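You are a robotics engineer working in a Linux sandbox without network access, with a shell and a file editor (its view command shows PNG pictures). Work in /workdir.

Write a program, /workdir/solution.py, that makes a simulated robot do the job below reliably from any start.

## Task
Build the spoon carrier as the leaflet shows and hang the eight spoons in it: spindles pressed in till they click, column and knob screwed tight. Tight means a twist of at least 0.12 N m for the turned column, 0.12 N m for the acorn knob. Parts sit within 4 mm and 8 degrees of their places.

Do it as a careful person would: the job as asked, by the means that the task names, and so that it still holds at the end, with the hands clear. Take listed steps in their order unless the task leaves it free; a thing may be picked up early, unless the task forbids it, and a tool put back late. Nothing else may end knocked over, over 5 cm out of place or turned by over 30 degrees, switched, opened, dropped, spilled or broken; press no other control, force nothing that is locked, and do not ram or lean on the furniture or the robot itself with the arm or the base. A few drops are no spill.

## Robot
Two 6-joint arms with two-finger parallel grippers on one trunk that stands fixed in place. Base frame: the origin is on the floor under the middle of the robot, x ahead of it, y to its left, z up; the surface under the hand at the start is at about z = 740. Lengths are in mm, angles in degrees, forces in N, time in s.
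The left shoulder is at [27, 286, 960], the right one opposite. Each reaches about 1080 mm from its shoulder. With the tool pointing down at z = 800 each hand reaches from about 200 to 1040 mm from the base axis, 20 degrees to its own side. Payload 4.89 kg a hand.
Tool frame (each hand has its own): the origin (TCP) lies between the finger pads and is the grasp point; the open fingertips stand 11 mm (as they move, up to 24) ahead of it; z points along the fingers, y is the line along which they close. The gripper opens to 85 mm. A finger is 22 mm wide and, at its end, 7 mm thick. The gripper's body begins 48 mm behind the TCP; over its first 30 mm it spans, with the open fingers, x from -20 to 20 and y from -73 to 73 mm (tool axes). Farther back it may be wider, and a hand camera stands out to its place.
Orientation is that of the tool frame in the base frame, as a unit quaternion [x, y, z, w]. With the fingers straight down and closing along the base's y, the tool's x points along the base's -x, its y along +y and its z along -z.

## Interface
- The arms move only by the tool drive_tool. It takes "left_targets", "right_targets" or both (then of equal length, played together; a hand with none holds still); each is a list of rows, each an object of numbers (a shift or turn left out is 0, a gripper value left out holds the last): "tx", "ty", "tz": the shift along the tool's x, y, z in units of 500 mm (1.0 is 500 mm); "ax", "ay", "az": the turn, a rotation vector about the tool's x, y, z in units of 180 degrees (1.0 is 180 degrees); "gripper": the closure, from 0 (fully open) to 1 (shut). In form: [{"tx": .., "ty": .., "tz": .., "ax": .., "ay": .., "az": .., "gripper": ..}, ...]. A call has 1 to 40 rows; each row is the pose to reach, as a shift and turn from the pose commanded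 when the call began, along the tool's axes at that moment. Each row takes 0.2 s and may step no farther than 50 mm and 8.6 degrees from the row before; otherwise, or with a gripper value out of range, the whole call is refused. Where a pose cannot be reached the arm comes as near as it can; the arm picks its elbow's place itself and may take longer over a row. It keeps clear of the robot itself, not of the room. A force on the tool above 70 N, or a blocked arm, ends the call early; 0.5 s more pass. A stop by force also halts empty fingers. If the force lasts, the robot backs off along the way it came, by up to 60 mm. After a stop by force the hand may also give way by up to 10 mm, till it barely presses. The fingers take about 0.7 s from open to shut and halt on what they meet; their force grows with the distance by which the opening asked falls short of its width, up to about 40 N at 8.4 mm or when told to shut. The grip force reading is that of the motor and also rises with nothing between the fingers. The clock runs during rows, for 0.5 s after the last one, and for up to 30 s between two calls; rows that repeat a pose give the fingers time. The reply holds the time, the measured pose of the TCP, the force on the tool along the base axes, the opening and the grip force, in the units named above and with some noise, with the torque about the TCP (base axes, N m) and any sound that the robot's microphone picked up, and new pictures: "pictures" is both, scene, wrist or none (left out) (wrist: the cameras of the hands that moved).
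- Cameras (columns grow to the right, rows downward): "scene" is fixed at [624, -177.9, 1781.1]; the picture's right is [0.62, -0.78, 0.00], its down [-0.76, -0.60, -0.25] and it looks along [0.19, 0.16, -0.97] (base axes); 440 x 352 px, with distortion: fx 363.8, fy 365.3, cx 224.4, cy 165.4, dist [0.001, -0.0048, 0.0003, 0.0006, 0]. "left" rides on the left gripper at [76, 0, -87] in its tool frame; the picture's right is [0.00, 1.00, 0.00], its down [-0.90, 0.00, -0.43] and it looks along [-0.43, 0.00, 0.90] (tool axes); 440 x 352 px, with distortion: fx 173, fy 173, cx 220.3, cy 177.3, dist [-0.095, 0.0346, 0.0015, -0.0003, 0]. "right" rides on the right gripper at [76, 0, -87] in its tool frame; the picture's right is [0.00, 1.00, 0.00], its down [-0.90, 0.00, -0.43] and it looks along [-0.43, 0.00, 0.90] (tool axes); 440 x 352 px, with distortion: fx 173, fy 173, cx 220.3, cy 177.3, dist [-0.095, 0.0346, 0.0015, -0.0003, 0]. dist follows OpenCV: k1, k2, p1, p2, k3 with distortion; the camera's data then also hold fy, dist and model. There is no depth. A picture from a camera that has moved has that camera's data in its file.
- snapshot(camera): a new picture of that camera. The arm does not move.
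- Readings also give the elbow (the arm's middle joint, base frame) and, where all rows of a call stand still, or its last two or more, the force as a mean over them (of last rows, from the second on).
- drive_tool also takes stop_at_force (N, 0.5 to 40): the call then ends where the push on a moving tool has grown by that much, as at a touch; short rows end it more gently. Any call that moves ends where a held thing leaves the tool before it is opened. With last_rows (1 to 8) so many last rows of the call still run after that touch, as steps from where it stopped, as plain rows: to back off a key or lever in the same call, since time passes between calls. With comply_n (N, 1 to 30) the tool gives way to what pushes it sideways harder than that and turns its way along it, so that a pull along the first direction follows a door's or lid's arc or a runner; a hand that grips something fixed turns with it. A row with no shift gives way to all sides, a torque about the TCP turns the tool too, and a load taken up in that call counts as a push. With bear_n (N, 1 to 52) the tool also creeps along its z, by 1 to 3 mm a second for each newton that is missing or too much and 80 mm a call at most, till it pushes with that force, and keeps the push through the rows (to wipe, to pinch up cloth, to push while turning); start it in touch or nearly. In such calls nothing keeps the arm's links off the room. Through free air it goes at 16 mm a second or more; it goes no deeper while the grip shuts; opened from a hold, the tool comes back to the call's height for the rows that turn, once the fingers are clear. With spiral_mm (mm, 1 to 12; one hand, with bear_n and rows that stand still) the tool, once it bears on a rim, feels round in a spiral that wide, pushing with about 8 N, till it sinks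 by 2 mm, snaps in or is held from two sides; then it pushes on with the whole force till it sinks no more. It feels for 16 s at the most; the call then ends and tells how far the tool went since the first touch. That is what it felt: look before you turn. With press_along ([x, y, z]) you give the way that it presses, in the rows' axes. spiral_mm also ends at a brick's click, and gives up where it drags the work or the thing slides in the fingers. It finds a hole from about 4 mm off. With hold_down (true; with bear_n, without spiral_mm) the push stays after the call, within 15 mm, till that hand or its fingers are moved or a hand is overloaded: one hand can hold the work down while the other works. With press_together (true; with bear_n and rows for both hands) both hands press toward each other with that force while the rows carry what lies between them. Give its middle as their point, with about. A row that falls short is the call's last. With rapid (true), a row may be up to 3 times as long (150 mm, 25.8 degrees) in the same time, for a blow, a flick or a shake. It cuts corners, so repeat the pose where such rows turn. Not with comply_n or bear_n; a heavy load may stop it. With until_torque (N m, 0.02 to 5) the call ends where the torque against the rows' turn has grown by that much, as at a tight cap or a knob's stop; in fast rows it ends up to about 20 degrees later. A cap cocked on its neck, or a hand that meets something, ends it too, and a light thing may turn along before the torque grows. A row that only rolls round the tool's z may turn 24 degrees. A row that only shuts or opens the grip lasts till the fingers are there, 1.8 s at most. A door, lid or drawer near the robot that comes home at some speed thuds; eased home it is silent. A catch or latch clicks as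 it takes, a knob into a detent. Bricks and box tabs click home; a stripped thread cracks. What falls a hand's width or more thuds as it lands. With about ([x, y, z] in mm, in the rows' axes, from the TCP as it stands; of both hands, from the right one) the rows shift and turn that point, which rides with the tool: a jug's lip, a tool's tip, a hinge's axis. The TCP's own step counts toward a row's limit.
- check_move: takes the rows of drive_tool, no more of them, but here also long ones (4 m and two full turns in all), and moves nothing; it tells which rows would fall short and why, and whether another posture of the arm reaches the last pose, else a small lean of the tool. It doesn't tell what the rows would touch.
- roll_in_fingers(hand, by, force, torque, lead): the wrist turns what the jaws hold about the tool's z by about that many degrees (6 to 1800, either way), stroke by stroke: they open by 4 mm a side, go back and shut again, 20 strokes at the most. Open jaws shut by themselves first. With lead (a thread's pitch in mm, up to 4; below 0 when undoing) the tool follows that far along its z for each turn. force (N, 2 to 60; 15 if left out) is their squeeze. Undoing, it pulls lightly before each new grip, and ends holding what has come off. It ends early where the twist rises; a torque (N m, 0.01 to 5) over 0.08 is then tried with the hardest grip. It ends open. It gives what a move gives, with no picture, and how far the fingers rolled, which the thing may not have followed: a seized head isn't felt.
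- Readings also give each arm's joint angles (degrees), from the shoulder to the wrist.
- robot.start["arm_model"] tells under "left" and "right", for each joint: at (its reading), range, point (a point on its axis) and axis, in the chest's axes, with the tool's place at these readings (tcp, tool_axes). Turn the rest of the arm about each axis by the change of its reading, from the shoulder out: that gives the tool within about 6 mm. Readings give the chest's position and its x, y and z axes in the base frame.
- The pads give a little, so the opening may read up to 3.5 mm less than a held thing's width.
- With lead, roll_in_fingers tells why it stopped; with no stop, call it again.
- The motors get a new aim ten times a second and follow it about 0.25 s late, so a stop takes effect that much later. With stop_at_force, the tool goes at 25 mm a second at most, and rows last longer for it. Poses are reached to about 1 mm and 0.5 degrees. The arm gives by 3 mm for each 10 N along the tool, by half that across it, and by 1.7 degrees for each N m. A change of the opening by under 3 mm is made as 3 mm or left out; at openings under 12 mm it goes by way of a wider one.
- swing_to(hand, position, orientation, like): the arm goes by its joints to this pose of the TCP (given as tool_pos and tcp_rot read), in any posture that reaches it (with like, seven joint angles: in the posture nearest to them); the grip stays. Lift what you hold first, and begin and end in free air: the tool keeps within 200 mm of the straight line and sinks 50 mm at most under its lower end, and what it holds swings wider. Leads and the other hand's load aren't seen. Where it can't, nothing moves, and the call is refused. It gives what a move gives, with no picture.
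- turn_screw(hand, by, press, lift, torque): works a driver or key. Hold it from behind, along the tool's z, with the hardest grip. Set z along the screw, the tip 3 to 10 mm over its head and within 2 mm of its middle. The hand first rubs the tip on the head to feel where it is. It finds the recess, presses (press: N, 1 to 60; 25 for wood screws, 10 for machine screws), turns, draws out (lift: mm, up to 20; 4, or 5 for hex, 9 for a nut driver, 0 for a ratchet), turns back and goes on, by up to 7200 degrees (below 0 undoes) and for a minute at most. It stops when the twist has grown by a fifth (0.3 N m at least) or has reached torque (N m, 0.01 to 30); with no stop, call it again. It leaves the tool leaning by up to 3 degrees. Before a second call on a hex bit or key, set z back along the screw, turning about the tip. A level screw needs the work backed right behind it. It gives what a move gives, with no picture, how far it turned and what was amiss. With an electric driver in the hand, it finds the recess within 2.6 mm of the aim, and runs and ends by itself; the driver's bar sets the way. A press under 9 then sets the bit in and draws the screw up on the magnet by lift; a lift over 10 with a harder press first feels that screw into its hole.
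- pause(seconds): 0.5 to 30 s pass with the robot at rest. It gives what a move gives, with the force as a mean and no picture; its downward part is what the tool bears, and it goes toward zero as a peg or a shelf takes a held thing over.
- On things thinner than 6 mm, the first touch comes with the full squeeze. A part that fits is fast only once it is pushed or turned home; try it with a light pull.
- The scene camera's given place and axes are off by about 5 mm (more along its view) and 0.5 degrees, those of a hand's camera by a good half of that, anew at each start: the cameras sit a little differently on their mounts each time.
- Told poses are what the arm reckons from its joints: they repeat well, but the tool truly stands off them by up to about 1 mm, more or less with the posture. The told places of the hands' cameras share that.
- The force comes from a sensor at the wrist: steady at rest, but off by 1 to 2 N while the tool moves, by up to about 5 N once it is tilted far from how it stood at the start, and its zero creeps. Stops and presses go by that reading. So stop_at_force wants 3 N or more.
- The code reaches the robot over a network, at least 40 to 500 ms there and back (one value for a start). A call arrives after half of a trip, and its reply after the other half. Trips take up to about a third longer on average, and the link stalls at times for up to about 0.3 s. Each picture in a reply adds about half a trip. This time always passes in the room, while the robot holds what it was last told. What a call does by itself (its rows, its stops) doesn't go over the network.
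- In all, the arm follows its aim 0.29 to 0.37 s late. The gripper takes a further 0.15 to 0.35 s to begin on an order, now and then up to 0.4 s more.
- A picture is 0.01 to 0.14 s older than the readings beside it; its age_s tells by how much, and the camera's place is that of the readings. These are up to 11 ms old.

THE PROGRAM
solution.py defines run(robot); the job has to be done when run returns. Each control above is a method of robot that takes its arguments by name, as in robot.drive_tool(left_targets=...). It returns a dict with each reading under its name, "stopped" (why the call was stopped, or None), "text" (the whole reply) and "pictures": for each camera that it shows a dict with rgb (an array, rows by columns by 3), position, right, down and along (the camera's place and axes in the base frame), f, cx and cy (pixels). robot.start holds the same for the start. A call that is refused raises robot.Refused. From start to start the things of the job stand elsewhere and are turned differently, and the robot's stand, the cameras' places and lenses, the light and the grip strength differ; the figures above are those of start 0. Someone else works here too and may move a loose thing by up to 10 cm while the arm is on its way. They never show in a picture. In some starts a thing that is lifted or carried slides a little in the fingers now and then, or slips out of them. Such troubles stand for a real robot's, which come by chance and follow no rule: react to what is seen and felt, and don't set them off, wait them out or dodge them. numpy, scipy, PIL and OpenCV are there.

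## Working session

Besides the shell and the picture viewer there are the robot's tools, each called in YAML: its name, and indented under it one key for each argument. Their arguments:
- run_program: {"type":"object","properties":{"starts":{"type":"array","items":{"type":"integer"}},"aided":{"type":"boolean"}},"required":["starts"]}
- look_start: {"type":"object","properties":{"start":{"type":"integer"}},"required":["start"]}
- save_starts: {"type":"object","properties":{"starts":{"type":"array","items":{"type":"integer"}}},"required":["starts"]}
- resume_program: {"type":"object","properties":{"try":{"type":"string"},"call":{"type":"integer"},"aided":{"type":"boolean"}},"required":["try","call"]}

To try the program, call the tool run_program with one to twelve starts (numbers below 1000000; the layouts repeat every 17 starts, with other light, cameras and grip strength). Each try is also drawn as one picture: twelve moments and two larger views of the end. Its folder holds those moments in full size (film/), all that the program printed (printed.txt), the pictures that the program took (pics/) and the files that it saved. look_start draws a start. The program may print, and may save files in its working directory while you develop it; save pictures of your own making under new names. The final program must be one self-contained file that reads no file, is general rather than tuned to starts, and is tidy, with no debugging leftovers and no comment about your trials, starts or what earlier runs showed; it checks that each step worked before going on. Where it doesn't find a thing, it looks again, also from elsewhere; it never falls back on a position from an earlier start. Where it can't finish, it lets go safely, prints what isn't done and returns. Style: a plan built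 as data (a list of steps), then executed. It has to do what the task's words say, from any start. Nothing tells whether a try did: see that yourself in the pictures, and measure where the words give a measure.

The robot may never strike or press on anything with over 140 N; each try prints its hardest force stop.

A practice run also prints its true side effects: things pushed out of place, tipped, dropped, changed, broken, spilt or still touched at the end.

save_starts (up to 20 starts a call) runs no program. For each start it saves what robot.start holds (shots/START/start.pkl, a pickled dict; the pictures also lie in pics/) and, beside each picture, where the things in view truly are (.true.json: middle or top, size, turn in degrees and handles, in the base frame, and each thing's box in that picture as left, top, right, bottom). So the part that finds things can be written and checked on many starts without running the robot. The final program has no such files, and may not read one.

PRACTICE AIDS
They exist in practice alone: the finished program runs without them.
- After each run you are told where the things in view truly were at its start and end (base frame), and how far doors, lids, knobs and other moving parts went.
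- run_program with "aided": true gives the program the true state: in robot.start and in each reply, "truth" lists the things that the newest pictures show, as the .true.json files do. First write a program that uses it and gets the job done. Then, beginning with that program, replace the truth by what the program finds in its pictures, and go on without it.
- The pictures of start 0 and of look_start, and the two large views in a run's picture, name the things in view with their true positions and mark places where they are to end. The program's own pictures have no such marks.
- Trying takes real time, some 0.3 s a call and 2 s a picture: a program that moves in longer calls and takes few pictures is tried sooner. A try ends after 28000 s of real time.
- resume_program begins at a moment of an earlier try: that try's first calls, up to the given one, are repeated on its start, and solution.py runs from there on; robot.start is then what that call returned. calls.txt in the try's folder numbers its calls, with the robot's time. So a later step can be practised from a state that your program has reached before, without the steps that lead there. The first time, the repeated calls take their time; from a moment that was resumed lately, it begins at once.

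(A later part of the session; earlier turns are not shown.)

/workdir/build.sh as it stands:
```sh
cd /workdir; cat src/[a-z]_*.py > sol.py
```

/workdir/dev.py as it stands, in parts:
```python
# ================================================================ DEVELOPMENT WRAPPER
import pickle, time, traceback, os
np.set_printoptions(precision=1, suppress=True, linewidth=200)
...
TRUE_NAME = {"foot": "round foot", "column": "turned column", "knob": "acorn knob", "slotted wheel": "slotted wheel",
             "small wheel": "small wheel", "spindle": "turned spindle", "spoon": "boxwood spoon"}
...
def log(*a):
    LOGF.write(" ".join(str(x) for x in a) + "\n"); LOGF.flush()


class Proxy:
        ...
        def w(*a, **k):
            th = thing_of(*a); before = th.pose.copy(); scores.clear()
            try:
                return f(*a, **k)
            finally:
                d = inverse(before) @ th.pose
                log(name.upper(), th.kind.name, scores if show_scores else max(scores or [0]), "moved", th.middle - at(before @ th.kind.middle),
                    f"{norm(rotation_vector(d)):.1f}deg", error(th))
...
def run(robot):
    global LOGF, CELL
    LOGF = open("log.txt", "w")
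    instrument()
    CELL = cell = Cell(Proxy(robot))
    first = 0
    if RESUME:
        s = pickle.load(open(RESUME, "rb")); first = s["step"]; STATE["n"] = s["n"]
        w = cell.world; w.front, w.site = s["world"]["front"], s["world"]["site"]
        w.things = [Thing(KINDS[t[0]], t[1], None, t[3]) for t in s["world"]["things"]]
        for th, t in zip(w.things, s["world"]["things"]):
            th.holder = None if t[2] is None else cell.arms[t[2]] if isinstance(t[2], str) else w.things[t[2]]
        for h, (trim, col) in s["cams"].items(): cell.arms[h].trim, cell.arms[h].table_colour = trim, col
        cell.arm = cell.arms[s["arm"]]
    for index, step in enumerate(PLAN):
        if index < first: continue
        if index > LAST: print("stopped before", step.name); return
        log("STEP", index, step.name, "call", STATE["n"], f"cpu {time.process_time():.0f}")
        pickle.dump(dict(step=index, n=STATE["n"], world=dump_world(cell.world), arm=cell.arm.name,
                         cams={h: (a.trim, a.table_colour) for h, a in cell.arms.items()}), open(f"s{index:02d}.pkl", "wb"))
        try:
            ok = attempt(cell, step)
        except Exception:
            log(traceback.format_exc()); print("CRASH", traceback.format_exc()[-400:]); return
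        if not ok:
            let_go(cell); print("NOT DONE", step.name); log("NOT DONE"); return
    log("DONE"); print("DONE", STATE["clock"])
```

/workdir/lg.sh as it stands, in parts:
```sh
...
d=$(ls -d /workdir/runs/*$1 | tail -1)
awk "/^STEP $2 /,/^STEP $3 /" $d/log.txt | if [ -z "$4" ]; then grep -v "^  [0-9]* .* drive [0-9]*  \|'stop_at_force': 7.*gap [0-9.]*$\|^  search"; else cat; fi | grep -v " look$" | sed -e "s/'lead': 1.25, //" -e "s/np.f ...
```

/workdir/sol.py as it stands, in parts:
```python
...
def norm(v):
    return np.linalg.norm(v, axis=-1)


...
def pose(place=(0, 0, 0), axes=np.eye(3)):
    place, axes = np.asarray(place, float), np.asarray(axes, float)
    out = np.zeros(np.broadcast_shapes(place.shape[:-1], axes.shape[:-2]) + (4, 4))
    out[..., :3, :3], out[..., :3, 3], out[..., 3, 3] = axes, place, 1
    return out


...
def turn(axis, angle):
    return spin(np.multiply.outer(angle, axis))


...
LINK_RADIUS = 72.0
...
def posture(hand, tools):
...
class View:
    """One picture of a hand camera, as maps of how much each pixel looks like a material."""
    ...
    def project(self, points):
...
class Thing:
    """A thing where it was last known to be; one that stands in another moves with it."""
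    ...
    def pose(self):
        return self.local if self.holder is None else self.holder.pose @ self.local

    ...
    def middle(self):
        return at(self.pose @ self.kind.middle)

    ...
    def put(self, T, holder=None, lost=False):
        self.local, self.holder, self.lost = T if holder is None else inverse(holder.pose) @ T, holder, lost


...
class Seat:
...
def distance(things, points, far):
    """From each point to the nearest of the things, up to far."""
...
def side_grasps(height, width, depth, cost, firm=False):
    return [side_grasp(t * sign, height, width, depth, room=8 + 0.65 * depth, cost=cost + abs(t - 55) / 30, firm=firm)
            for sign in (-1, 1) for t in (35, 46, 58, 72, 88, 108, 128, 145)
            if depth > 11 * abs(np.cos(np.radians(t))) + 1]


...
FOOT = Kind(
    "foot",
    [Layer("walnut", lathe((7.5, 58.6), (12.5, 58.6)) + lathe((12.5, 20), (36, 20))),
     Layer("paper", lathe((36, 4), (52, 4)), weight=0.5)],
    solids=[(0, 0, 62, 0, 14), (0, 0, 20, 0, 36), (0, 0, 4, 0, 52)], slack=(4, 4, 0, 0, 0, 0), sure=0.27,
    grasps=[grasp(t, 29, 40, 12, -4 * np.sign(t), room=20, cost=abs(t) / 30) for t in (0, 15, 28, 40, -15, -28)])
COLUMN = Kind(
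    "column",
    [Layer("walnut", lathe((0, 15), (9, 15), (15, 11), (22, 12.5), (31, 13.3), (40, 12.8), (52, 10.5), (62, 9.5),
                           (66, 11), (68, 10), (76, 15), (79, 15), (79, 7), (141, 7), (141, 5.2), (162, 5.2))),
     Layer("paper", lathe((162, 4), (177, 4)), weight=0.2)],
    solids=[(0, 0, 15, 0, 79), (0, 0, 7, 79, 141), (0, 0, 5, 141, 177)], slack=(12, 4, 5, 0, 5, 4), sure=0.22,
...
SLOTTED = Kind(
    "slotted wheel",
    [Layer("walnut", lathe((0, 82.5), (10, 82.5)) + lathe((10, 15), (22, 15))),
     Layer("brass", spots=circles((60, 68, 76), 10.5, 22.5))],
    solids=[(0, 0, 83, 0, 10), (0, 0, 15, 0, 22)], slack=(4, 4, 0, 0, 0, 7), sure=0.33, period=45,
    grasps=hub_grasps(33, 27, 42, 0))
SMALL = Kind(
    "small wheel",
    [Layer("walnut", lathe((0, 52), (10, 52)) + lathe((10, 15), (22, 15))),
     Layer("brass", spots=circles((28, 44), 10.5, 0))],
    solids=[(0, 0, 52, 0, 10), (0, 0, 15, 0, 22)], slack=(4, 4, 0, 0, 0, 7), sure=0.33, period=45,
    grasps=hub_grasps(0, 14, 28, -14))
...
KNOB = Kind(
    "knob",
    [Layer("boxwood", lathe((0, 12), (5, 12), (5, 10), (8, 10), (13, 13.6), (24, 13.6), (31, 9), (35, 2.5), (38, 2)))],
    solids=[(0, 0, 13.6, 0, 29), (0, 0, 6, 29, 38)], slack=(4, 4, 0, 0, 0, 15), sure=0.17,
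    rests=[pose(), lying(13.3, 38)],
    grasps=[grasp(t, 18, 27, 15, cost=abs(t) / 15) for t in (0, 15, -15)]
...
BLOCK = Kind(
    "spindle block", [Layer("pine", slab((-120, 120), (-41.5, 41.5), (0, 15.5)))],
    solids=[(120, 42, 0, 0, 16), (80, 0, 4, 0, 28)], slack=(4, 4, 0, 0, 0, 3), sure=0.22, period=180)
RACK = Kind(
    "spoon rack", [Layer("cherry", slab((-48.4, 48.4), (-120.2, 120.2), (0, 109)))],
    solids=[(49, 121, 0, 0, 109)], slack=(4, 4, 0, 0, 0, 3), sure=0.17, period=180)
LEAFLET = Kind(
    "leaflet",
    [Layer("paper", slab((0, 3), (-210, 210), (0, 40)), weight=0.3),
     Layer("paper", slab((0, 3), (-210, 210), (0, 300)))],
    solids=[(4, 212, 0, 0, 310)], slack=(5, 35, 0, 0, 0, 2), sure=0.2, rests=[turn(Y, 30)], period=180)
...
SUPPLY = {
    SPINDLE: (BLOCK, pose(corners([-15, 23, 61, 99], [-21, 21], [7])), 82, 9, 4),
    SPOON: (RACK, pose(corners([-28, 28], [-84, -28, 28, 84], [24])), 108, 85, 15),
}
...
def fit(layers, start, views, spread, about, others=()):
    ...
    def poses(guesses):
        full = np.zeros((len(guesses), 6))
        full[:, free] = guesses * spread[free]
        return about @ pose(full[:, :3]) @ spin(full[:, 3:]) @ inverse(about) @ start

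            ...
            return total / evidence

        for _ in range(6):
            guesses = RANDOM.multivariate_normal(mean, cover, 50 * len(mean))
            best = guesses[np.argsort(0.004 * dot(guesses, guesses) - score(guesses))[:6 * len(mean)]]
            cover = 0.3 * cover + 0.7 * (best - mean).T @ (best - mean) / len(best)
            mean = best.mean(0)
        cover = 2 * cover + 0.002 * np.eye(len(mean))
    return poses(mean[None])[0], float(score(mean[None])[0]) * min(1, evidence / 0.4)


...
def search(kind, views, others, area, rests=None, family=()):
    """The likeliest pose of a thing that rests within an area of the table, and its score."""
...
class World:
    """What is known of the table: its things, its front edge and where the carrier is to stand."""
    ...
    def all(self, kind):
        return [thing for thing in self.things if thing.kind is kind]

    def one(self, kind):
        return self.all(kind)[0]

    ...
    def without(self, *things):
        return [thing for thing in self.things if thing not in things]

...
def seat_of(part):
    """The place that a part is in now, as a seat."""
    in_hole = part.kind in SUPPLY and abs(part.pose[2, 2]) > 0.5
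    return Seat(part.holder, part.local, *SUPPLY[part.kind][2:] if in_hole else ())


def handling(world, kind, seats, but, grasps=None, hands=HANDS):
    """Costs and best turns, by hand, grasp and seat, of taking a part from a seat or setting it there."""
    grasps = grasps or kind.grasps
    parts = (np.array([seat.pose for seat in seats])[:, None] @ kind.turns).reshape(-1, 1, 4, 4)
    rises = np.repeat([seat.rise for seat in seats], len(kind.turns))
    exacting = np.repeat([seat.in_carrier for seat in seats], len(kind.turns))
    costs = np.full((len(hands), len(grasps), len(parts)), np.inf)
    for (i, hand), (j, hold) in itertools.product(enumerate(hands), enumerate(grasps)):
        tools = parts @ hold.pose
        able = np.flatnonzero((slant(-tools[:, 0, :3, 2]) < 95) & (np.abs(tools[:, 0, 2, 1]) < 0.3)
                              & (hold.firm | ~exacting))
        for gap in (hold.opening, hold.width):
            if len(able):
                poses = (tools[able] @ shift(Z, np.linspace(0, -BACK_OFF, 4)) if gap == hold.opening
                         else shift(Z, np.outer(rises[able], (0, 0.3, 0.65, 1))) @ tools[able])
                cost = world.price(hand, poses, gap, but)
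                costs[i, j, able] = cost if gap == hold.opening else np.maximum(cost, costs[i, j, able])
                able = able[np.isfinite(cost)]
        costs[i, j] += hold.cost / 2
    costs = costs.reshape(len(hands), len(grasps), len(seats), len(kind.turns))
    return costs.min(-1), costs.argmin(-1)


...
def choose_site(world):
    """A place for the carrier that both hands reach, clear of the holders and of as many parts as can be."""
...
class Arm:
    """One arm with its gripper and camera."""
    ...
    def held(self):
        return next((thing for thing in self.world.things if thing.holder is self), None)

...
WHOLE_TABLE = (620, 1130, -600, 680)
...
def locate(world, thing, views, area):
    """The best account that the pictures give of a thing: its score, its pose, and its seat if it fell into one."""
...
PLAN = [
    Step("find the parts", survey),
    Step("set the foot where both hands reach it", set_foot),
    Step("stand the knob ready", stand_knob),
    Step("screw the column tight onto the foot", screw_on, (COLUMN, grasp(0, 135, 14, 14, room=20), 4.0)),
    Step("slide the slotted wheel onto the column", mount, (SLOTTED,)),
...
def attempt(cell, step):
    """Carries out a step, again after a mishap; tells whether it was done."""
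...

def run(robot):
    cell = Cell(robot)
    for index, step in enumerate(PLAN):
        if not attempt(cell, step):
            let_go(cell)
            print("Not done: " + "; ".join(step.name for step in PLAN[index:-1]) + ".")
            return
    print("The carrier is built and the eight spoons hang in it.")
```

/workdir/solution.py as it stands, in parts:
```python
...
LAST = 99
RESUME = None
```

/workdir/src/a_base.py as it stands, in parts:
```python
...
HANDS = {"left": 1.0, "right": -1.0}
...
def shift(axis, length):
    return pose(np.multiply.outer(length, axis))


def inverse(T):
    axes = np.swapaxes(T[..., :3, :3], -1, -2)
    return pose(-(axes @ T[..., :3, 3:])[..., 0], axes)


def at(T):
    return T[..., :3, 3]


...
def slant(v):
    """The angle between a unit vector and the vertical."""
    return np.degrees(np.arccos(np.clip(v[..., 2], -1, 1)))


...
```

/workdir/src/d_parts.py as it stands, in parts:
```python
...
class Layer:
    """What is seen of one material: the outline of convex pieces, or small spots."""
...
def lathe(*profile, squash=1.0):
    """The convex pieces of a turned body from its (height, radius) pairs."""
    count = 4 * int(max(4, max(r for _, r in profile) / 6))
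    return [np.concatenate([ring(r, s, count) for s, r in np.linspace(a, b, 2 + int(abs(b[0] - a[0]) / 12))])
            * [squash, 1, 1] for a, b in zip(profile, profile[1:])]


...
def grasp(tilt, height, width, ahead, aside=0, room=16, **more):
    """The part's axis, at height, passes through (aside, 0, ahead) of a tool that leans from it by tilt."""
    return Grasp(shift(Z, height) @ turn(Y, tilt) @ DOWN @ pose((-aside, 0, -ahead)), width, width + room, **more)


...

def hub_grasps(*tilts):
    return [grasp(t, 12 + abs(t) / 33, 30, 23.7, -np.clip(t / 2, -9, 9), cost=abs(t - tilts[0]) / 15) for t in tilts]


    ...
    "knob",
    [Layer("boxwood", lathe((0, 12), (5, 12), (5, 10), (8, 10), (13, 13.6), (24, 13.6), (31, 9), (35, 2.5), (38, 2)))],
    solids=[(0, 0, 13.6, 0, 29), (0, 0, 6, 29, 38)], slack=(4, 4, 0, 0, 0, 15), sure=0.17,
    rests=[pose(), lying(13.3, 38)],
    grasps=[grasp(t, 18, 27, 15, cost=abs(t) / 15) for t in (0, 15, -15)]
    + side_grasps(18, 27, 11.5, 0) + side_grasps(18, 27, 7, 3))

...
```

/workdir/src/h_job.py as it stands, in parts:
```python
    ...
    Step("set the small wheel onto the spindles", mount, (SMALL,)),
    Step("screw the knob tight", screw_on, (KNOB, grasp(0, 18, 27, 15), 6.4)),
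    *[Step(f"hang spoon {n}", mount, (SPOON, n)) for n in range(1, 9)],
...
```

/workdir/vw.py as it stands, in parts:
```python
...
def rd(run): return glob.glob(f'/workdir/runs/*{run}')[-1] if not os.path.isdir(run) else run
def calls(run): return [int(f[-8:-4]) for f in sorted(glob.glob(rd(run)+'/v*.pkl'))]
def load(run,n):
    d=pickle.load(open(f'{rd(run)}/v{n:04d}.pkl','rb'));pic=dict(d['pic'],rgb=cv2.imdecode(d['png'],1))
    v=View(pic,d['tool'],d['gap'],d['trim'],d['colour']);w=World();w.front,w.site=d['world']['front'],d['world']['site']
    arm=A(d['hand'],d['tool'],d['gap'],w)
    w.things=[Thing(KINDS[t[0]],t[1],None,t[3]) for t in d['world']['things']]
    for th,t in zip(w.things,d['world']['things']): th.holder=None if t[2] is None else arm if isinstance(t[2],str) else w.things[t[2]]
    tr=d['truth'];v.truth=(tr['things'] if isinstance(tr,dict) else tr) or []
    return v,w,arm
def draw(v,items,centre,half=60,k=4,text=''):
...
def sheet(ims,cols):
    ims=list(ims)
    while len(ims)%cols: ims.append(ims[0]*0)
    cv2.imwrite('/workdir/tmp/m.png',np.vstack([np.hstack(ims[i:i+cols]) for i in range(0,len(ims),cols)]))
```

```bash
cd /workdir; sed -i 's/np.abs(tools\[:, 0, 2, 1\]) < 0.3)/np.abs(tools[:, 0, 2, 1]) < 0.6)/' src/f_plan.py; sh build.sh; cat u5.py | head -20; cat > u8.py <<'EOF'
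import sol,pickle,sys
from sol import *
np.set_printoptions(precision=1,suppress=True,linewidth=170)
K={k.name:k for k in (LEAFLET,RACK,BLOCK,SLOTTED,SMALL,FOOT,COLUMN,KNOB)}
WW=pickle.load(open('tmp/worlds.pkl','rb'))
def world(i):
    W=World();W.things=[Thing(K[n],T) for n,T in WW[i][:-1]];W.front=WW[i][-1][1]
    b=W.one(BLOCK)
    if b.pose[1,0]>0: b.local=b.local@turn(Z,180)
    for kind,(holder,places,*_) in SUPPLY.items(): W.things+=[Thing(kind,l,W.one(holder)) for l in places]
    W.site=choose_site(W);return W
if __name__=='__main__':
  for i in range(17):
    W=world(i);out=[]
    for kind in (KNOB,COLUMN,SMALL,SLOTTED,FOOT):
        k=W.one(kind);c,t=handling(W,kind,[seat_of(k)],[k]);out.append(f"{kind.name[:4]} {k.middle[:2].round()} n{np.isfinite(c).sum()} c{c.min():.1f}")
    print(i,' | '.join(out))
  W=world(12);k=W.one(KNOB);c,t=handling(W,KNOB,[seat_of(k)],[k]);print(c[...,0],t[...,0],k.pose,W.one(RACK).pose)
EOF
python u8.py
```

```text
from fake import *
W=pickle.load(open('tmp/worlds.pkl','rb'))
def world(i):
    w=World();K={k.name:k for k in (LEAFLET,RACK,BLOCK,SLOTTED,SMALL,FOOT,COLUMN,KNOB)}
    w.things=[Thing(K[n],T) for n,T in W[i][:-1]];w.front=W[i][-1][1]
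    b=w.one(BLOCK)
    if b.pose[1,0]>0: b.local=b.local@turn(Z,180)
    for kind,(holder,places,*_) in SUPPLY.items(): w.things+=[Thing(kind,l,w.one(holder)) for l in places]
    w.site=choose_site(w);return w
if __name__=='__main__':
  for i in range(17):
    w=world(i);c=w.one(COLUMN);k=w.one(KNOB)
    print(i,'site',w.site[:2],'col',c.middle,f'{bearing(c.pose[:3,2]):.0f} {slant(c.pose[:3,2]):.0f}','knob',k.middle,f'{bearing(k.pose[:3,2]):.0f} {slant(k.pose[:3,2]):.0f}')
    for p in (c,k):
        t=handling(w,p.kind,[seat_of(p)],[p])[0][...,0]
        print('   ',p.kind.name[:3],*[''.join('.' if np.isinf(x) else str(min(9,int(x))) for x in r) for r in t])
0 knob [ 976. -255.] n2 c2.2 | colu [987. 207.] n9 c4.5 | smal [715.  20.] n8 c0.0 | slot [749. 339.] n6 c0.0 | foot [889. -42.] n11 c0.3
1 knob [ 977. -138.] n6 c2.2 | colu [925. 119.] n95 c0.3 | smal [695. 228.] n8 c0.0 | slot [727. 386.] n4 c0.0 | foot [844. -56.] n12 c0.0
2 knob [736. 164.] n32 c0.3 | colu [643. 275.] n154 c0.3 | smal [859.  64.] n7 c0.1 | slot [717. 459.] n4 c0.0 | foot [ 711. -193.] n12 c0.0
3 knob [ 707. -169.] n40 c0.1 | colu [1019.   22.] n10 c3.1 | smal [705.  13.] n8 c0.0 | slot [720. 286.] n7 c0.0 | foot [899. -80.] n11 c0.3
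4 knob [ 747. -258.] n19 c0.3 | colu [775. 176.] n111 c0.2 | smal [674. 215.] n8 c0.0 | slot [724. 386.] n5 c0.0 | foot [696.  -8.] n12 c0.0
5 knob [722. 229.] n29 c0.3 | colu [912. 408.] n66 c0.7 | smal [764.   2.] n8 c0.0 | slot [745. 382.] n4 c0.0 | foot [926. -18.] n10 c0.3
6 knob [ 679. -406.] n26 c0.2 | colu [1006.    6.] n13 c2.3 | smal [734. -14.] n8 c0.1 | slot [734. 329.] n7 c0.0 | foot [ 910. -125.] n9 c0.1
7 knob [882. -96.] n13 c0.9 | colu [756. 137.] n128 c0.1 | smal [697. -31.] n8 c0.1 | slot [722. 307.] n7 c0.0 | foot [846.  11.] n12 c0.0
8 knob [737. -76.] n21 c0.5 | colu [1004.  239.] n7 c2.4 | smal [717.  41.] n8 c0.0 | slot [717. 315.] n7 c0.0 | foot [948.  20.] n8 c0.5
9 knob [ 922. -171.] n11 c3.2 | colu [769. 145.] n149 c0.3 | smal [714. 217.] n8 c0.0 | slot [743. 457.] n4 c0.0 | foot [965.  71.] n5 c0.5
10 knob [ 710. -121.] n38 c0.1 | colu [1016.  288.] n21 c1.0 | smal [772.  80.] n8 c0.1 | slot [706. 317.] n7 c0.0 | foot [984.  77.] n3 c0.5
11 knob [829. -23.] n32 c0.1 | colu [965.  50.] n40 c0.9 | smal [722. 149.] n8 c0.0 | slot [729. 429.] n4 c0.0 | foot [ 685. -292.] n11 c0.0
12 knob [972. -95.] n0 cinf | colu [1059.  303.] n13 c3.1 | smal [698. 217.] n8 c0.0 | slot [700. 473.] n4 c0.0 | foot [886.  68.] n11 c0.0
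13 knob [925.  23.] n8 c1.0 | colu [909. 482.] n48 c0.3 | smal [752. 260.] n7 c0.1 | slot [704. 564.] n4 c0.0 | foot [776.  86.] n12 c0.0
14 knob [730. 102.] n29 c0.1 | colu [859. 143.] n81 c1.2 | smal [737. 214.] n7 c0.0 | slot [721. 444.] n4 c0.0 | foot [999.  -9.] n1 c1.2
15 knob [ 799. -337.] n19 c0.2 | colu [706. 381.] n99 c0.7 | smal [701. 115.] n8 c0.0 | slot [708. 499.] n4 c0.2 | foot [905. 105.] n9 c0.1
16 knob [ 871. -121.] n18 c0.8 | colu [855. 353.] n58 c0.6 | smal [682. 125.] n8 c0.0 | slot [706. 359.] n7 c0.0 | foot [ 716. -195.] n12 c0.0
[[inf inf inf inf inf inf inf inf inf inf inf inf inf inf inf inf inf inf inf inf inf inf inf inf inf inf inf]
 [inf inf inf inf inf inf inf inf inf inf inf inf inf inf inf inf inf inf inf inf inf inf inf inf inf inf inf]] [[0 0 0 0 0 0 0 0 0 0 0 0 0 0 0 0 0 0 0 0 0 0 0 0 0 0 0]
 [0 0 0 0 0 0 0 0 0 0 0 0 0 0 0 0 0 0 0 0 0 0 0 0 0 0 0]] [[  -0.    -0.6   -0.8  986.3]
 [   0.    -0.8    0.6 -107.1]
 [  -1.     0.     0.   753.3]
 [   0.     0.     0.     1. ]] [[   1.     0.3    0.   830.3]
 [  -0.3    1.     0.  -214.6]
 [   0.     0.     1.   740. ]
 [   0.     0.     0.     1. ]]
```

```bash
cd /workdir; cat > u9.py <<'EOF'
from u8 import *
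W=world(12);k=W.one(KNOB)
rows=[]
for h in HANDS:
  for j,g in enumerate(KNOB.grasps):
    for r,T in enumerate(KNOB.turns):
        tool=k.pose@T@g.pose
        if slant(-tool[:3,2])>80: continue
        P=np.array([tool,tool@shift(Z,-45),shift(Z,40)@tool]);st=posture(h,P)
        if not st.possible.all(): continue
        room,ht=W.room(P,st.links,g.opening,[k])
        lk=(distance(W.without(k),st.links,200)-LINK_RADIUS).min()
        rows.append((min(room.min(),ht.min()*5),h,j,r,round(slant(-tool[:3,2])),room.min().round(1),ht.min().round(1),lk.round(1)))
for r in sorted(rows,reverse=True)[:14]: print(r)
EOF
python u9.py | sed 's/np.float64//g'
```

```text
((2.9460252432999567), 'right', 25, 11, 15, (2.9), (1.6), (16.2))
((2.9460252432999567), 'right', 21, 23, 15, (2.9), (1.6), (16.2))
((-5.310811528592211), 'left', 3, 0, 55, (-5.3), (4.3), (14.3))
((-8.699309052956323), 'left', 12, 13, 46, (-4.4), (-1.7), (22.2))
((-9.699655980551114), 'left', 12, 12, 44, (-9.7), (4.6), (56.6))
((-9.699655980551114), 'left', 4, 0, 44, (-9.7), (4.6), (56.6))
((-13.821510766601932), 'right', 15, 11, 15, (1.8), (-2.8), (12.0))
((-13.821510766601932), 'right', 7, 23, 15, (1.8), (-2.8), (12.0))
((-13.95180584100882), 'left', 23, 12, 32, (-14.0), (8.9), (59.4))
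((-13.951805841008849), 'left', 19, 0, 32, (-14.0), (8.9), (59.4))
((-15.859067525983647), 'left', 3, 23, 56, (-15.9), (-2.1), (9.5))
((-16.313011225999503), 'right', 22, 22, 35, (-6.7), (-3.3), (-6.7))
((-17.719451914219405), 'right', 14, 11, 23, (-17.7), (-2.0), (-13.9))
((-17.719451914219405), 'right', 6, 23, 23, (-17.7), (-2.0), (-13.9))
```

```bash
cd /workdir; cat > u9.py <<'EOF'
from u8 import *
W=world(12);k=W.one(KNOB);T0=k.local.copy()
rng=np.random.default_rng(0)
base=list(KNOB.grasps)
for name,step,gr in (('15',15,base),('10',10,base),('7.5',7.5,base),('10+d',10,base+side_grasps(18,27,4.5,5)),('7.5+d',7.5,base+side_grasps(18,27,4.5,5))):
    KNOB.turns=turn(Z,np.arange(0,360,step));KNOB.grasps=gr;ok=[]
    for t in range(30):
        k.local=pose(at(T0@KNOB.middle)+rng.normal(0,2,3)*(1,1,0))@turn(Z,rng.normal(0,5))@pose(axes=T0[:3,:3])@inverse(KNOB.middle)
        c,_=handling(W,KNOB,[seat_of(k)],[k]);ok.append(np.isfinite(c).sum())
    print(name,np.mean(np.array(ok)>0),np.mean(ok))
EOF
python u9.py | sed 's/np.float64//g'
```

```text
15 0.7 0.9333333333333333
10 0.5333333333333333 0.8666666666666667
7.5 0.8333333333333334 1.3333333333333333
10+d 0.7666666666666667 0.9
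7.5+d 0.8 2.4
```

```bash
cd /workdir; python - <<'EOF'
p='src/d_parts.py'; s=open(p).read()
s=s.replace('''def hub_grasps(''','''def askew(holds, height, angle):
    """The same grasps of a lying part, turned either way about the vertical."""
    turns = shift(Z, height) @ turn(X, [-angle, angle]) @ shift(Z, -height)
    return [replace(hold, pose=T @ hold.pose, cost=hold.cost + 8) for hold in holds for T in turns]


def hub_grasps(''')
s=s.replace('''    + side_grasps(18, 27, 11.5, 0) + side_grasps(18, 27, 7, 3))''','''    + side_grasps(18, 27, 11.5, 0) + side_grasps(18, 27, 7, 3) + askew(side_grasps(18, 27, 8, 3), 18, 20))''')
open(p,'w').write(s)
EOF
sh build.sh; cat > u9.py <<'EOF'
from u8 import *
W=world(12);k=W.one(KNOB);T0=k.local.copy()
rng=np.random.default_rng(0);ok=[]
for t in range(30):
    k.local=pose(at(T0@KNOB.middle)+rng.normal(0,2,3)*(1,1,0))@turn(Z,rng.normal(0,5))@pose(axes=T0[:3,:3])@inverse(KNOB.middle)
    c,_=handling(W,KNOB,[seat_of(k)],[k]);ok.append(np.isfinite(c).sum())
print(len(KNOB.grasps),ok)
EOF
python u9.py | sed 's/np.int64//g'; python fake.py 12 | cut -c1-300
```

```text
47 [(1), (3), (1), (1), (2), (1), (2), (1), (3), (3), (1), (3), (3), (3), (2), (1), (3), (3), (2), (3), (2), (2), (4), (3), (2), (2), (4), (1), (1), (4)]
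12 OK [692.  24.] 1122s 70pics cpu48 foo>:l0/0/0 kno>:r31/8/6 kno>:r4/0/0 col>:l47/3/3 col:l10/0/0 slo:l0/0/0 spi:l0/0/0 spi:l0/0/0 spi:l0/0/0 spi:l0/0/0 spi:l0/0/0 spi:l0/0/0 spi:l0/0/0 spi:l3/1/2 sma:l0/0/0 kno:r0/0/0 spo:r0/3/1 spo:r0/3/2 spo:r2/3/2 spo:r4/2/2 spo:r4/2/2 spo:r3/1/1 spo:r4/2/1 spo
```

```bash
cd /workdir; cat > w1.py <<'EOF'
from vw import *
import time
run='027_start66'
for ns in ([254,256,258],[256,258,260,262],[264,266,269],[272,274,276,279]):
    L=[load(run,n) for n in ns];w=L[0][1];th=[t for t in w.things if t.lost][0]
    t=time.time();s,T,seat=locate(w,th,[l[0] for l in L],np.repeat(th.middle[:2],2)+(-140,140,-140,140))
    print(ns,round(s,2),at(T@th.kind.middle),T[:3,2],seat is not None,f'{time.time()-t:.1f}s')
EOF
python w1.py
```

```text
[254, 256, 258] 0.24 [842.6 308.  791.4] [ 0. -0.  1.] False 1.8s
[256, 258, 260, 262] 0.23 [842.5 307.9 790.8] [ 0. -0.  1.] False 1.8s
[264, 266, 269] 0.2 [844.5 311.  767.8] [-0.1 -0.5  0.9] False 1.1s
[272, 274, 276, 279] 0.33 [849.  367.6 765.9] [-0.1 -0.8  0.6] False 0.7s
```

```bash
cd /workdir; cat > w1.py <<'EOF'
from vw import *
import time
run='027_start66';ims=[]
for ns in ([256,258,260,262],[262,264,266,269],[272,274,276,279]):
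    L=[load(run,n) for n in ns];w=L[0][1];th=[t for t in w.things if t.lost][0]
    t=time.time();s,T,seat=locate(w,th,[l[0] for l in L],np.repeat(th.middle[:2],2)+(-140,140,-140,140))
    print(ns,round(s,2),at(T@th.kind.middle),T[:3,2],seat is not None,f'{time.time()-t:.1f}s')
    ims+=[draw(l[0],[(th.kind.layers,T)],at(T@th.kind.middle),half=55,k=3,text=n) for l,n in zip(L,ns)]
sheet(ims,4)
EOF
python w1.py
```

```text
[256, 258, 260, 262] 0.23 [842.5 307.8 790.8] [ 0. -0.  1.] False 1.9s
[262, 264, 266, 269] 0.22 [842.7 307.5 787. ] [-0. -0.  1.] False 1.3s
[272, 274, 276, 279] 0.32 [844.  319.8 798.7] [-0.1 -0.8  0.6] False 0.9s
```

View /workdir/tmp/m.png

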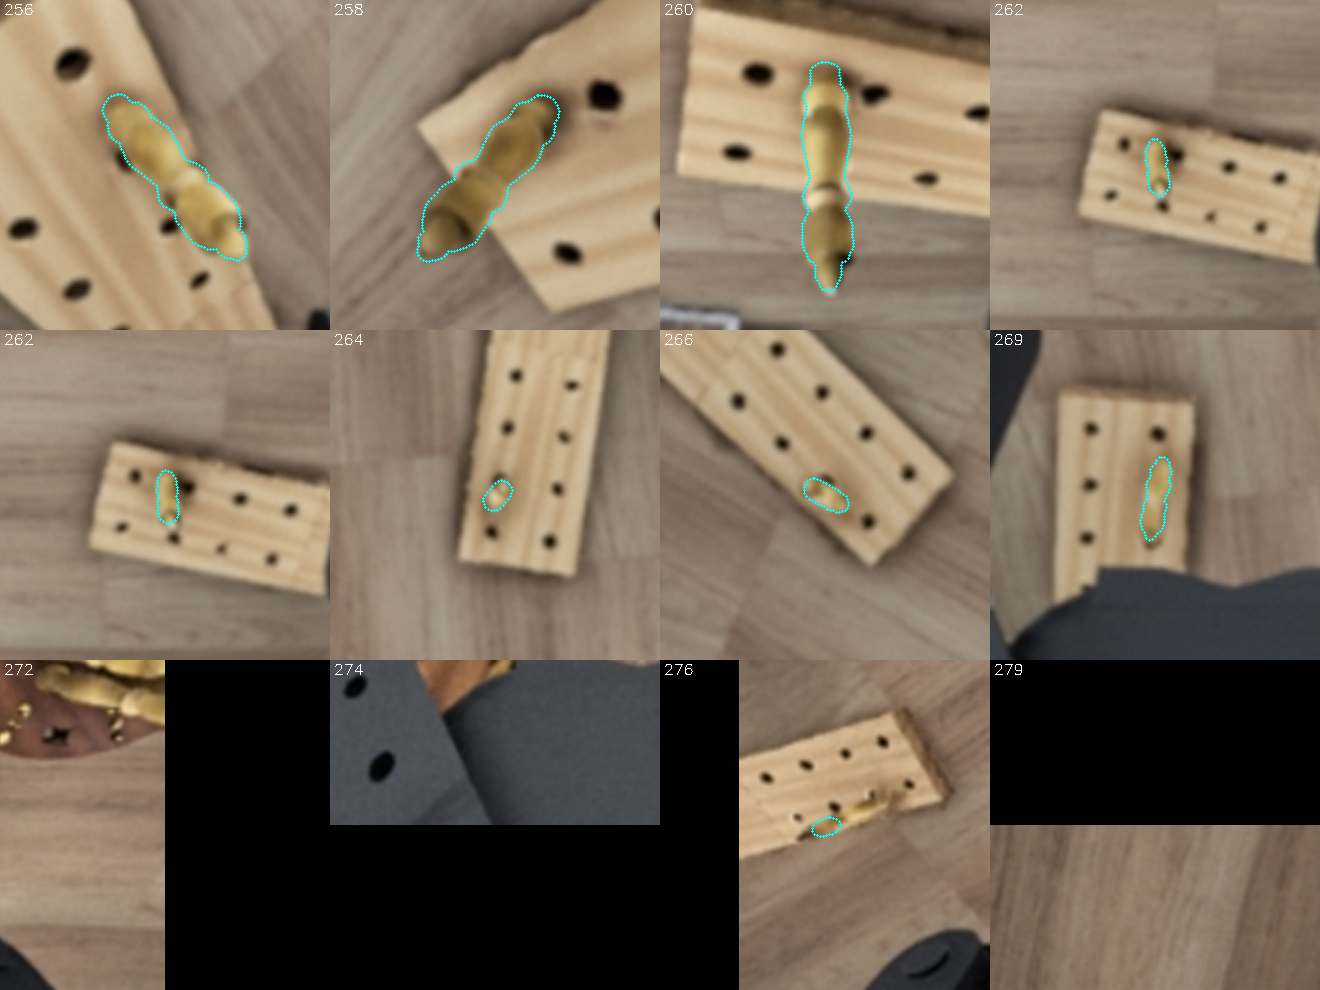

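```bash
cd /workdir; python - <<'EOF'
p='src/e_fit.py'; s=open(p).read()
s=s.replace("* min(1, evidence / 0.4)","* min(1, evidence / (0.4 * min(len(views), 4)))")
open(p,'w').write(s)
p='dev.py'; s=open(p).read()
s=s.replace('''def run(robot):
    global''','''def dropper(cell, seed):
    """practice only: opens the fingers at a random moment of chosen carries, to exercise the recovery"""
    rng = np.random.default_rng(seed)
    plan = {k: set(rng.choice(8 if k in ("spindle", "spoon") else 1, n, replace=False).tolist()) for k, n in DROPS.items()} if rng.random() < DROP_SHARE else {}
    log("DROPPLAN", plan)
    g = globals(); _pick, _drive, _mount = pick, Arm.drive, mount
    count, fuse = {}, [None]

    def pick3(arm, m):
        k = m.part.kind.name; n = count.get(k, 0)
        fresh = m.part.holder is not None or m.part.kind not in SUPPLY
        count[k] = n + fresh
        fuse[0] = rng.uniform(3, 26) if fresh and n in plan.get(k, ()) else None
        return _pick(arm, m)

    def drive3(arm, poses, gap=None, **o):
        if fuse[0] is not None and arm.held is not None and gap is None and "bear_n" not in o:
            if len(poses) > fuse[0]:
                i = int(fuse[0]); fuse[0] = None
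                if i: _drive(arm, poses[:i], None, **o)
                log("DEVDROP", arm.held.kind.name, arm.held.middle)
                rest = (list(poses[i:i + 3]) + [poses[min(i + 2, len(poses) - 1)]] * 5)[:5]
                part = arm.held; local = part.local; part.put(part.pose)
                _drive(arm, rest, arm.gap + 9)
                part.local, part.holder = local, arm
                return _drive(arm, [arm.pose], 0)
            fuse[0] -= len(poses)
        return _drive(arm, poses, gap, **o)

    def mount3(cell, kind, count=1):
        return _mount(cell, kind, count - (8 - len(cell.world.all(kind)) if kind in SUPPLY else 0))
    g["pick"], Arm.drive = pick3, drive3
    for st in PLAN:
        if st.action is _mount: st.action = mount3


def run(robot):
    global''')
s=s.replace('''    first = 0
''','''    first = 0
    if DROPS: dropper(cell, int(robot.start["left_tool_pos"][0] * 10 + robot.start["right_tool_pos"][0] * 1000))
''')
s=s.replace('''        if not ok:
''','''        strays = [t for t in cell.world.things if t.kind in SUPPLY and t.holder is None]
        if not ok and DROPS and strays and cell.arm.held is None:
            log("GIVEN UP ON", strays[0].kind.name); print("gave up a", strays[0].kind.name); cell.world.things.remove(strays[0]); continue
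        if not ok:
''')
s=s.replace('''            ok = attempt(cell, step)
''','''            with contextlib.redirect_stdout(io.StringIO()): ok = attempt(cell, step)
''')
s=s.replace("import pickle, time, traceback, os","import pickle, time, traceback, os, contextlib, io")
open(p,'w').write(s)
EOF
cat > mk.sh <<'EOF'
# usage: [DROPS="{...}"] [SHARE=0.6] [SKIP="(..)"] sh mk.sh [LAST] [RESUME]
cd /workdir; sh build.sh; cat sol.py dev.py > solution.py
echo "LAST = ${1:-99}" >> solution.py
echo "DROPS = ${DROPS:-None}; DROP_SHARE = ${SHARE:-1}; SKIP = ${SKIP:-()}" >> solution.py
if [ -n "$2" ]; then echo "RESUME = '$2'" >> solution.py; else echo "RESUME = None" >> solution.py; fi
python -c "import ast;ast.parse(open('solution.py').read())"
EOF
sed -i 's/        if index < first: continue/        if index < first or index in SKIP: continue/' dev.py
DROPS="{'spindle':1,'spoon':2}" SHARE=0.65 sh mk.sh; python -m pyflakes sol.py 2>&1 | head; cat > w2.py <<'EOF'
from vw import *
# survey on saved overview pictures
for run in sys.argv[1:]:
    ns=calls(run)[:8];views=[load(run,n)[0] for n in ns]
    import pickle
    cams=pickle.load(open(rd(run)+'/s01.pkl','rb'))['cams']
    vs=[]
    for n,v in zip(ns,views):
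        h=pickle.load(open(f'{rd(run)}/v{n:04d}.pkl','rb'))['hand'];vs.append(View(v.picture,v.tool,85,*cams[h]))
    things=[];out=[]
    for kind in (LEAFLET, RACK, BLOCK, SLOTTED, SMALL, FOOT, COLUMN, KNOB):
        T,s=search(kind,vs,things,(880, 1220, -400, 400) if kind is LEAFLET else WHOLE_TABLE);things.append(Thing(kind,T))
        tr=[t for v in views for t in v.truth if t['name']==TRUE_NAME.get(kind.name)]
        out.append(f"{kind.name[:4]} {s:.2f}"+(f" e{norm(things[-1].middle-tr[0]['centre']):.0f}" if tr else ''))
    print(run,*out)
EOF
python w2.py 027_start5{1,2,3,4,6,7,9} 027_start6{0,1,4,6,7}
```

```text
python3.13: No module named pyflakes
027_start51 leaf 0.54 spoo 0.41 spin 0.55 slot 0.66 e0 smal 0.58 e1 foot 0.57 e1 colu 0.47 e0 knob 0.30 e4
027_start52 leaf 0.46 spoo 0.35 spin 0.42 slot 0.60 e2 smal 0.53 e2 foot 0.55 e1 colu 0.45 e2 knob 0.31 e3
027_start53 leaf 0.38 spoo 0.38 spin 0.49 slot 0.65 e1 smal 0.60 e1 foot 0.55 e1 colu 0.47 e0 knob 0.39 e2
027_start54 leaf 0.44 spoo 0.34 spin 0.43 slot 0.48 e0 smal 0.43 e2 foot 0.53 e1 colu 0.38 e3 knob 0.22 e10
027_start56 leaf 0.53 spoo 0.29 spin 0.54 slot 0.58 e1 smal 0.51 e0 foot 0.55 e2 colu 0.43 e1 knob 0.31 e4
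027_start57 leaf 0.50 spoo 0.40 spin 0.58 slot 0.73 e0 smal 0.58 e0 foot 0.58 e1 colu 0.51 e2 knob 0.35 e3
027_start59 leaf 0.49 spoo 0.30 spin 0.47 slot 0.58 e0 smal 0.56 e0 foot 0.51 e1 colu 0.43 e4 knob 0.33 e4
027_start60 leaf 0.44 spoo 0.35 spin 0.41 slot 0.64 e0 smal 0.63 e0 foot 0.54 e1 colu 0.42 e1 knob 0.34 e2
027_start61 leaf 0.53 spoo 0.39 spin 0.46 slot 0.56 e2 smal 0.54 e2 foot 0.57 e2 colu 0.42 e1 knob 0.21 e11
027_start64 leaf 0.47 spoo 0.41 spin 0.42 slot 0.54 e0 smal 0.53 e1 foot 0.54 e1 colu 0.43 e6 knob 0.30 e1
027_start66 leaf 0.42 spoo 0.31 spin 0.50 slot 0.65 e2 smal 0.49 e1 foot 0.53 e0 colu 0.34 e2 knob 0.28 e3
027_start67 leaf 0.47 spoo 0.36 spin 0.41 slot 0.70 e1 smal 0.64 e1 foot 0.55 e1 colu 0.44 e0 knob 0.37 e2
```

```bash
cd /workdir; cat > w3.py <<'EOF'
from vw import *
ims=[]
for run,ns in (('027_start52',[418,420,423]),('027_start54',calls('027_start54')[:8]),('027_start61',calls('027_start61')[:8])):
    k=0
    for n in ns:
        v,w,arm=load(run,n)
        if not v.trim_ok if 0 else False: continue
        t=[t for t in v.truth if t['name']=='acorn knob']
        if not t or k>=3: continue
        t=t[0];c=np.array(t['centre']);uv=v.project(c)
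        if not(30<uv[0]<410 and 30<uv[1]<300): continue
        k+=1
        if k==1: print(t)
        ims.append(draw(v,[],c,half=25,k=8,text=f'{run} {n}'))
sheet(ims,3)
EOF
python w3.py
```

```text
{'name': 'acorn knob', 'centre': [976.0, -137.0, 753.0], 'size': [27.0, 27.0, 38.0], 'yaw': 142.0, 'tilt': 90, 'foot_top_z': [740.0, 767.0]}
{'name': 'acorn knob', 'centre': [706.0, -172.0, 753.0], 'size': [27.0, 27.0, 38.0], 'yaw': -148.0, 'tilt': 90, 'foot_top_z': [740.0, 767.0]}
{'name': 'acorn knob', 'centre': [709.0, -126.0, 753.0], 'size': [27.0, 27.0, 38.0], 'yaw': -157.0, 'tilt': 90, 'foot_top_z': [740.0, 767.0]}
```

View /workdir/tmp/m.png

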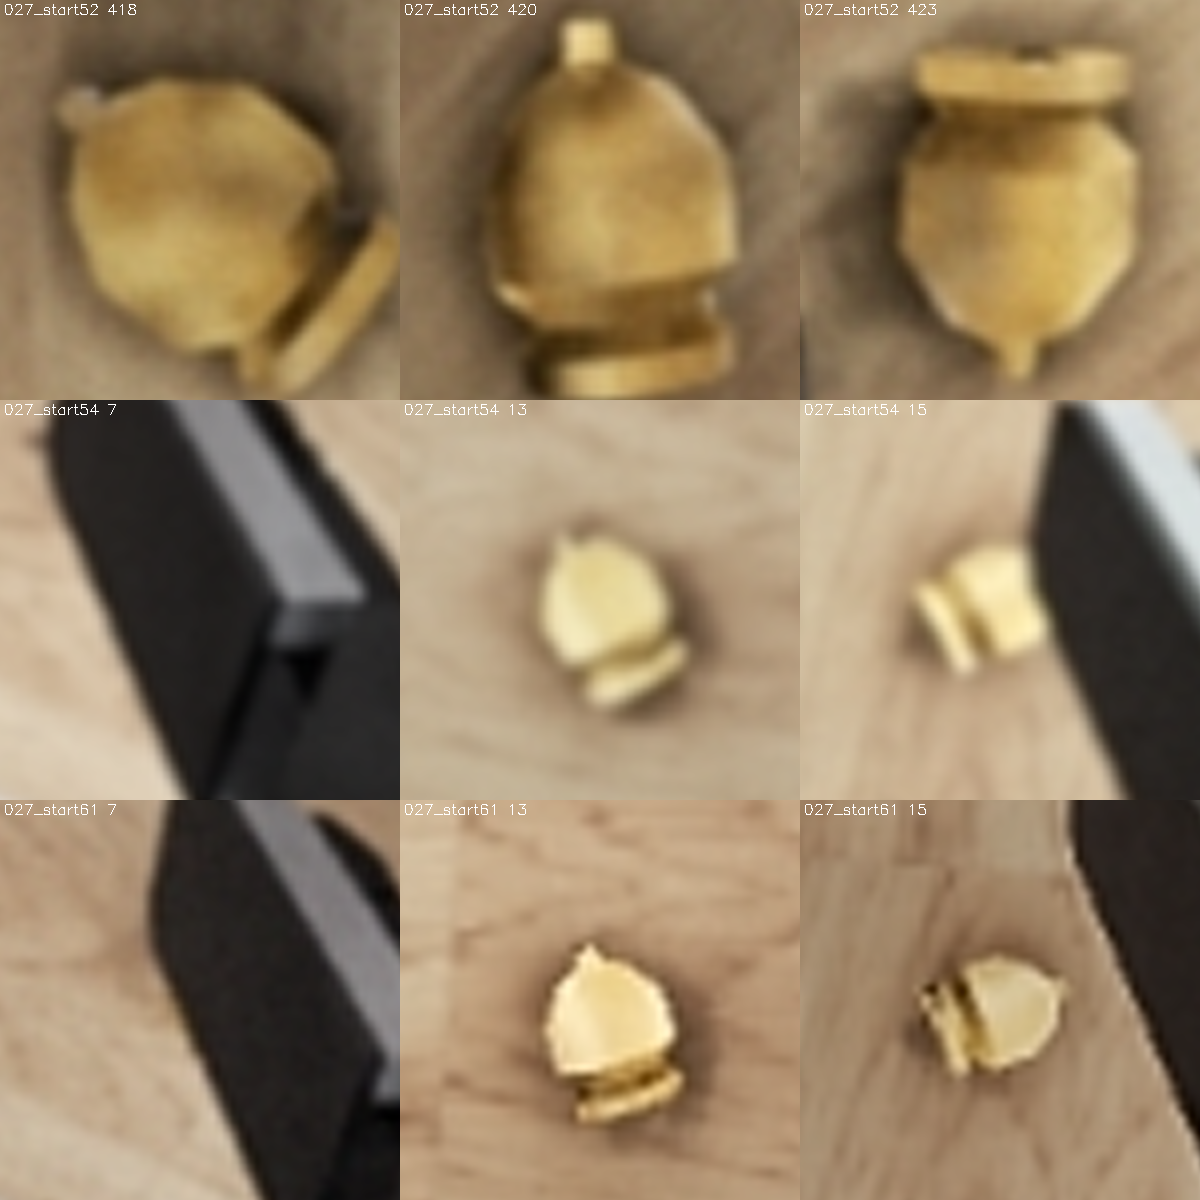

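```bash
cd /workdir; python - <<'EOF'
p='src/d_parts.py'; s=open(p).read()
a='''    [Layer("boxwood", lathe((0, 12), (5, 12), (5, 10), (8, 10), (13, 13.6), (24, 13.6), (31, 9), (35, 2.5), (38, 2)))],'''
assert a in s
s=s.replace(a,'''    [Layer("boxwood", lathe((0, 12), (4, 12), (4, 8.5), (6, 8.5), (12.5, 13.5), (21.5, 13.5), (30, 8.8), (34, 2),
                            (38, 2)))],''')
s=s.replace("grasp(t, 18, 27, 15, cost=abs(t) / 15)","grasp(t, 17, 27, 15, cost=abs(t) / 15)").replace("side_grasps(18, 27, 11.5, 0) + side_grasps(18, 27, 7, 3) + askew(side_grasps(18, 27, 8, 3), 18, 20)","side_grasps(17, 27, 11.5, 0) + side_grasps(17, 27, 7, 3) + askew(side_grasps(17, 27, 8, 3), 17, 20)")
open(p,'w').write(s)
p='src/h_job.py'; s=open(p).read()
s=s.replace("grasp(0, 18, 27, 15), 6.4)","grasp(0, 17, 27, 15), 6.4)")
open(p,'w').write(s)
EOF
DROPS="{'spindle':1,'spoon':2}" SHARE=0.65 sh mk.sh; python w2.py 027_start5{1,2,3,4,6,7,9} 027_start6{0,1,4,6,7} | awk '{print $1,$(NF-1),$NF}' | tr '\n' ' '; python fake.py 0 | cut -c1-100
```

```text
027_start51 0.31 e4 027_start52 0.31 e3 027_start53 0.38 e2 027_start54 0.21 e11 027_start56 0.32 e7 027_start57 0.36 e3 027_start59 0.32 e3 027_start60 0.34 e2 027_start61 0.21 e5 027_start64 0.31 e1 027_start66 0.28 e3 027_start67 0.36 e2 0 OK [692. -16.] 1113s 70pics cpu41 sma>:l0/0/0 foo>:l4/0/0 kno>:r13/2/0 col>:l82/5/4 col:l10/0/0 sl
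```

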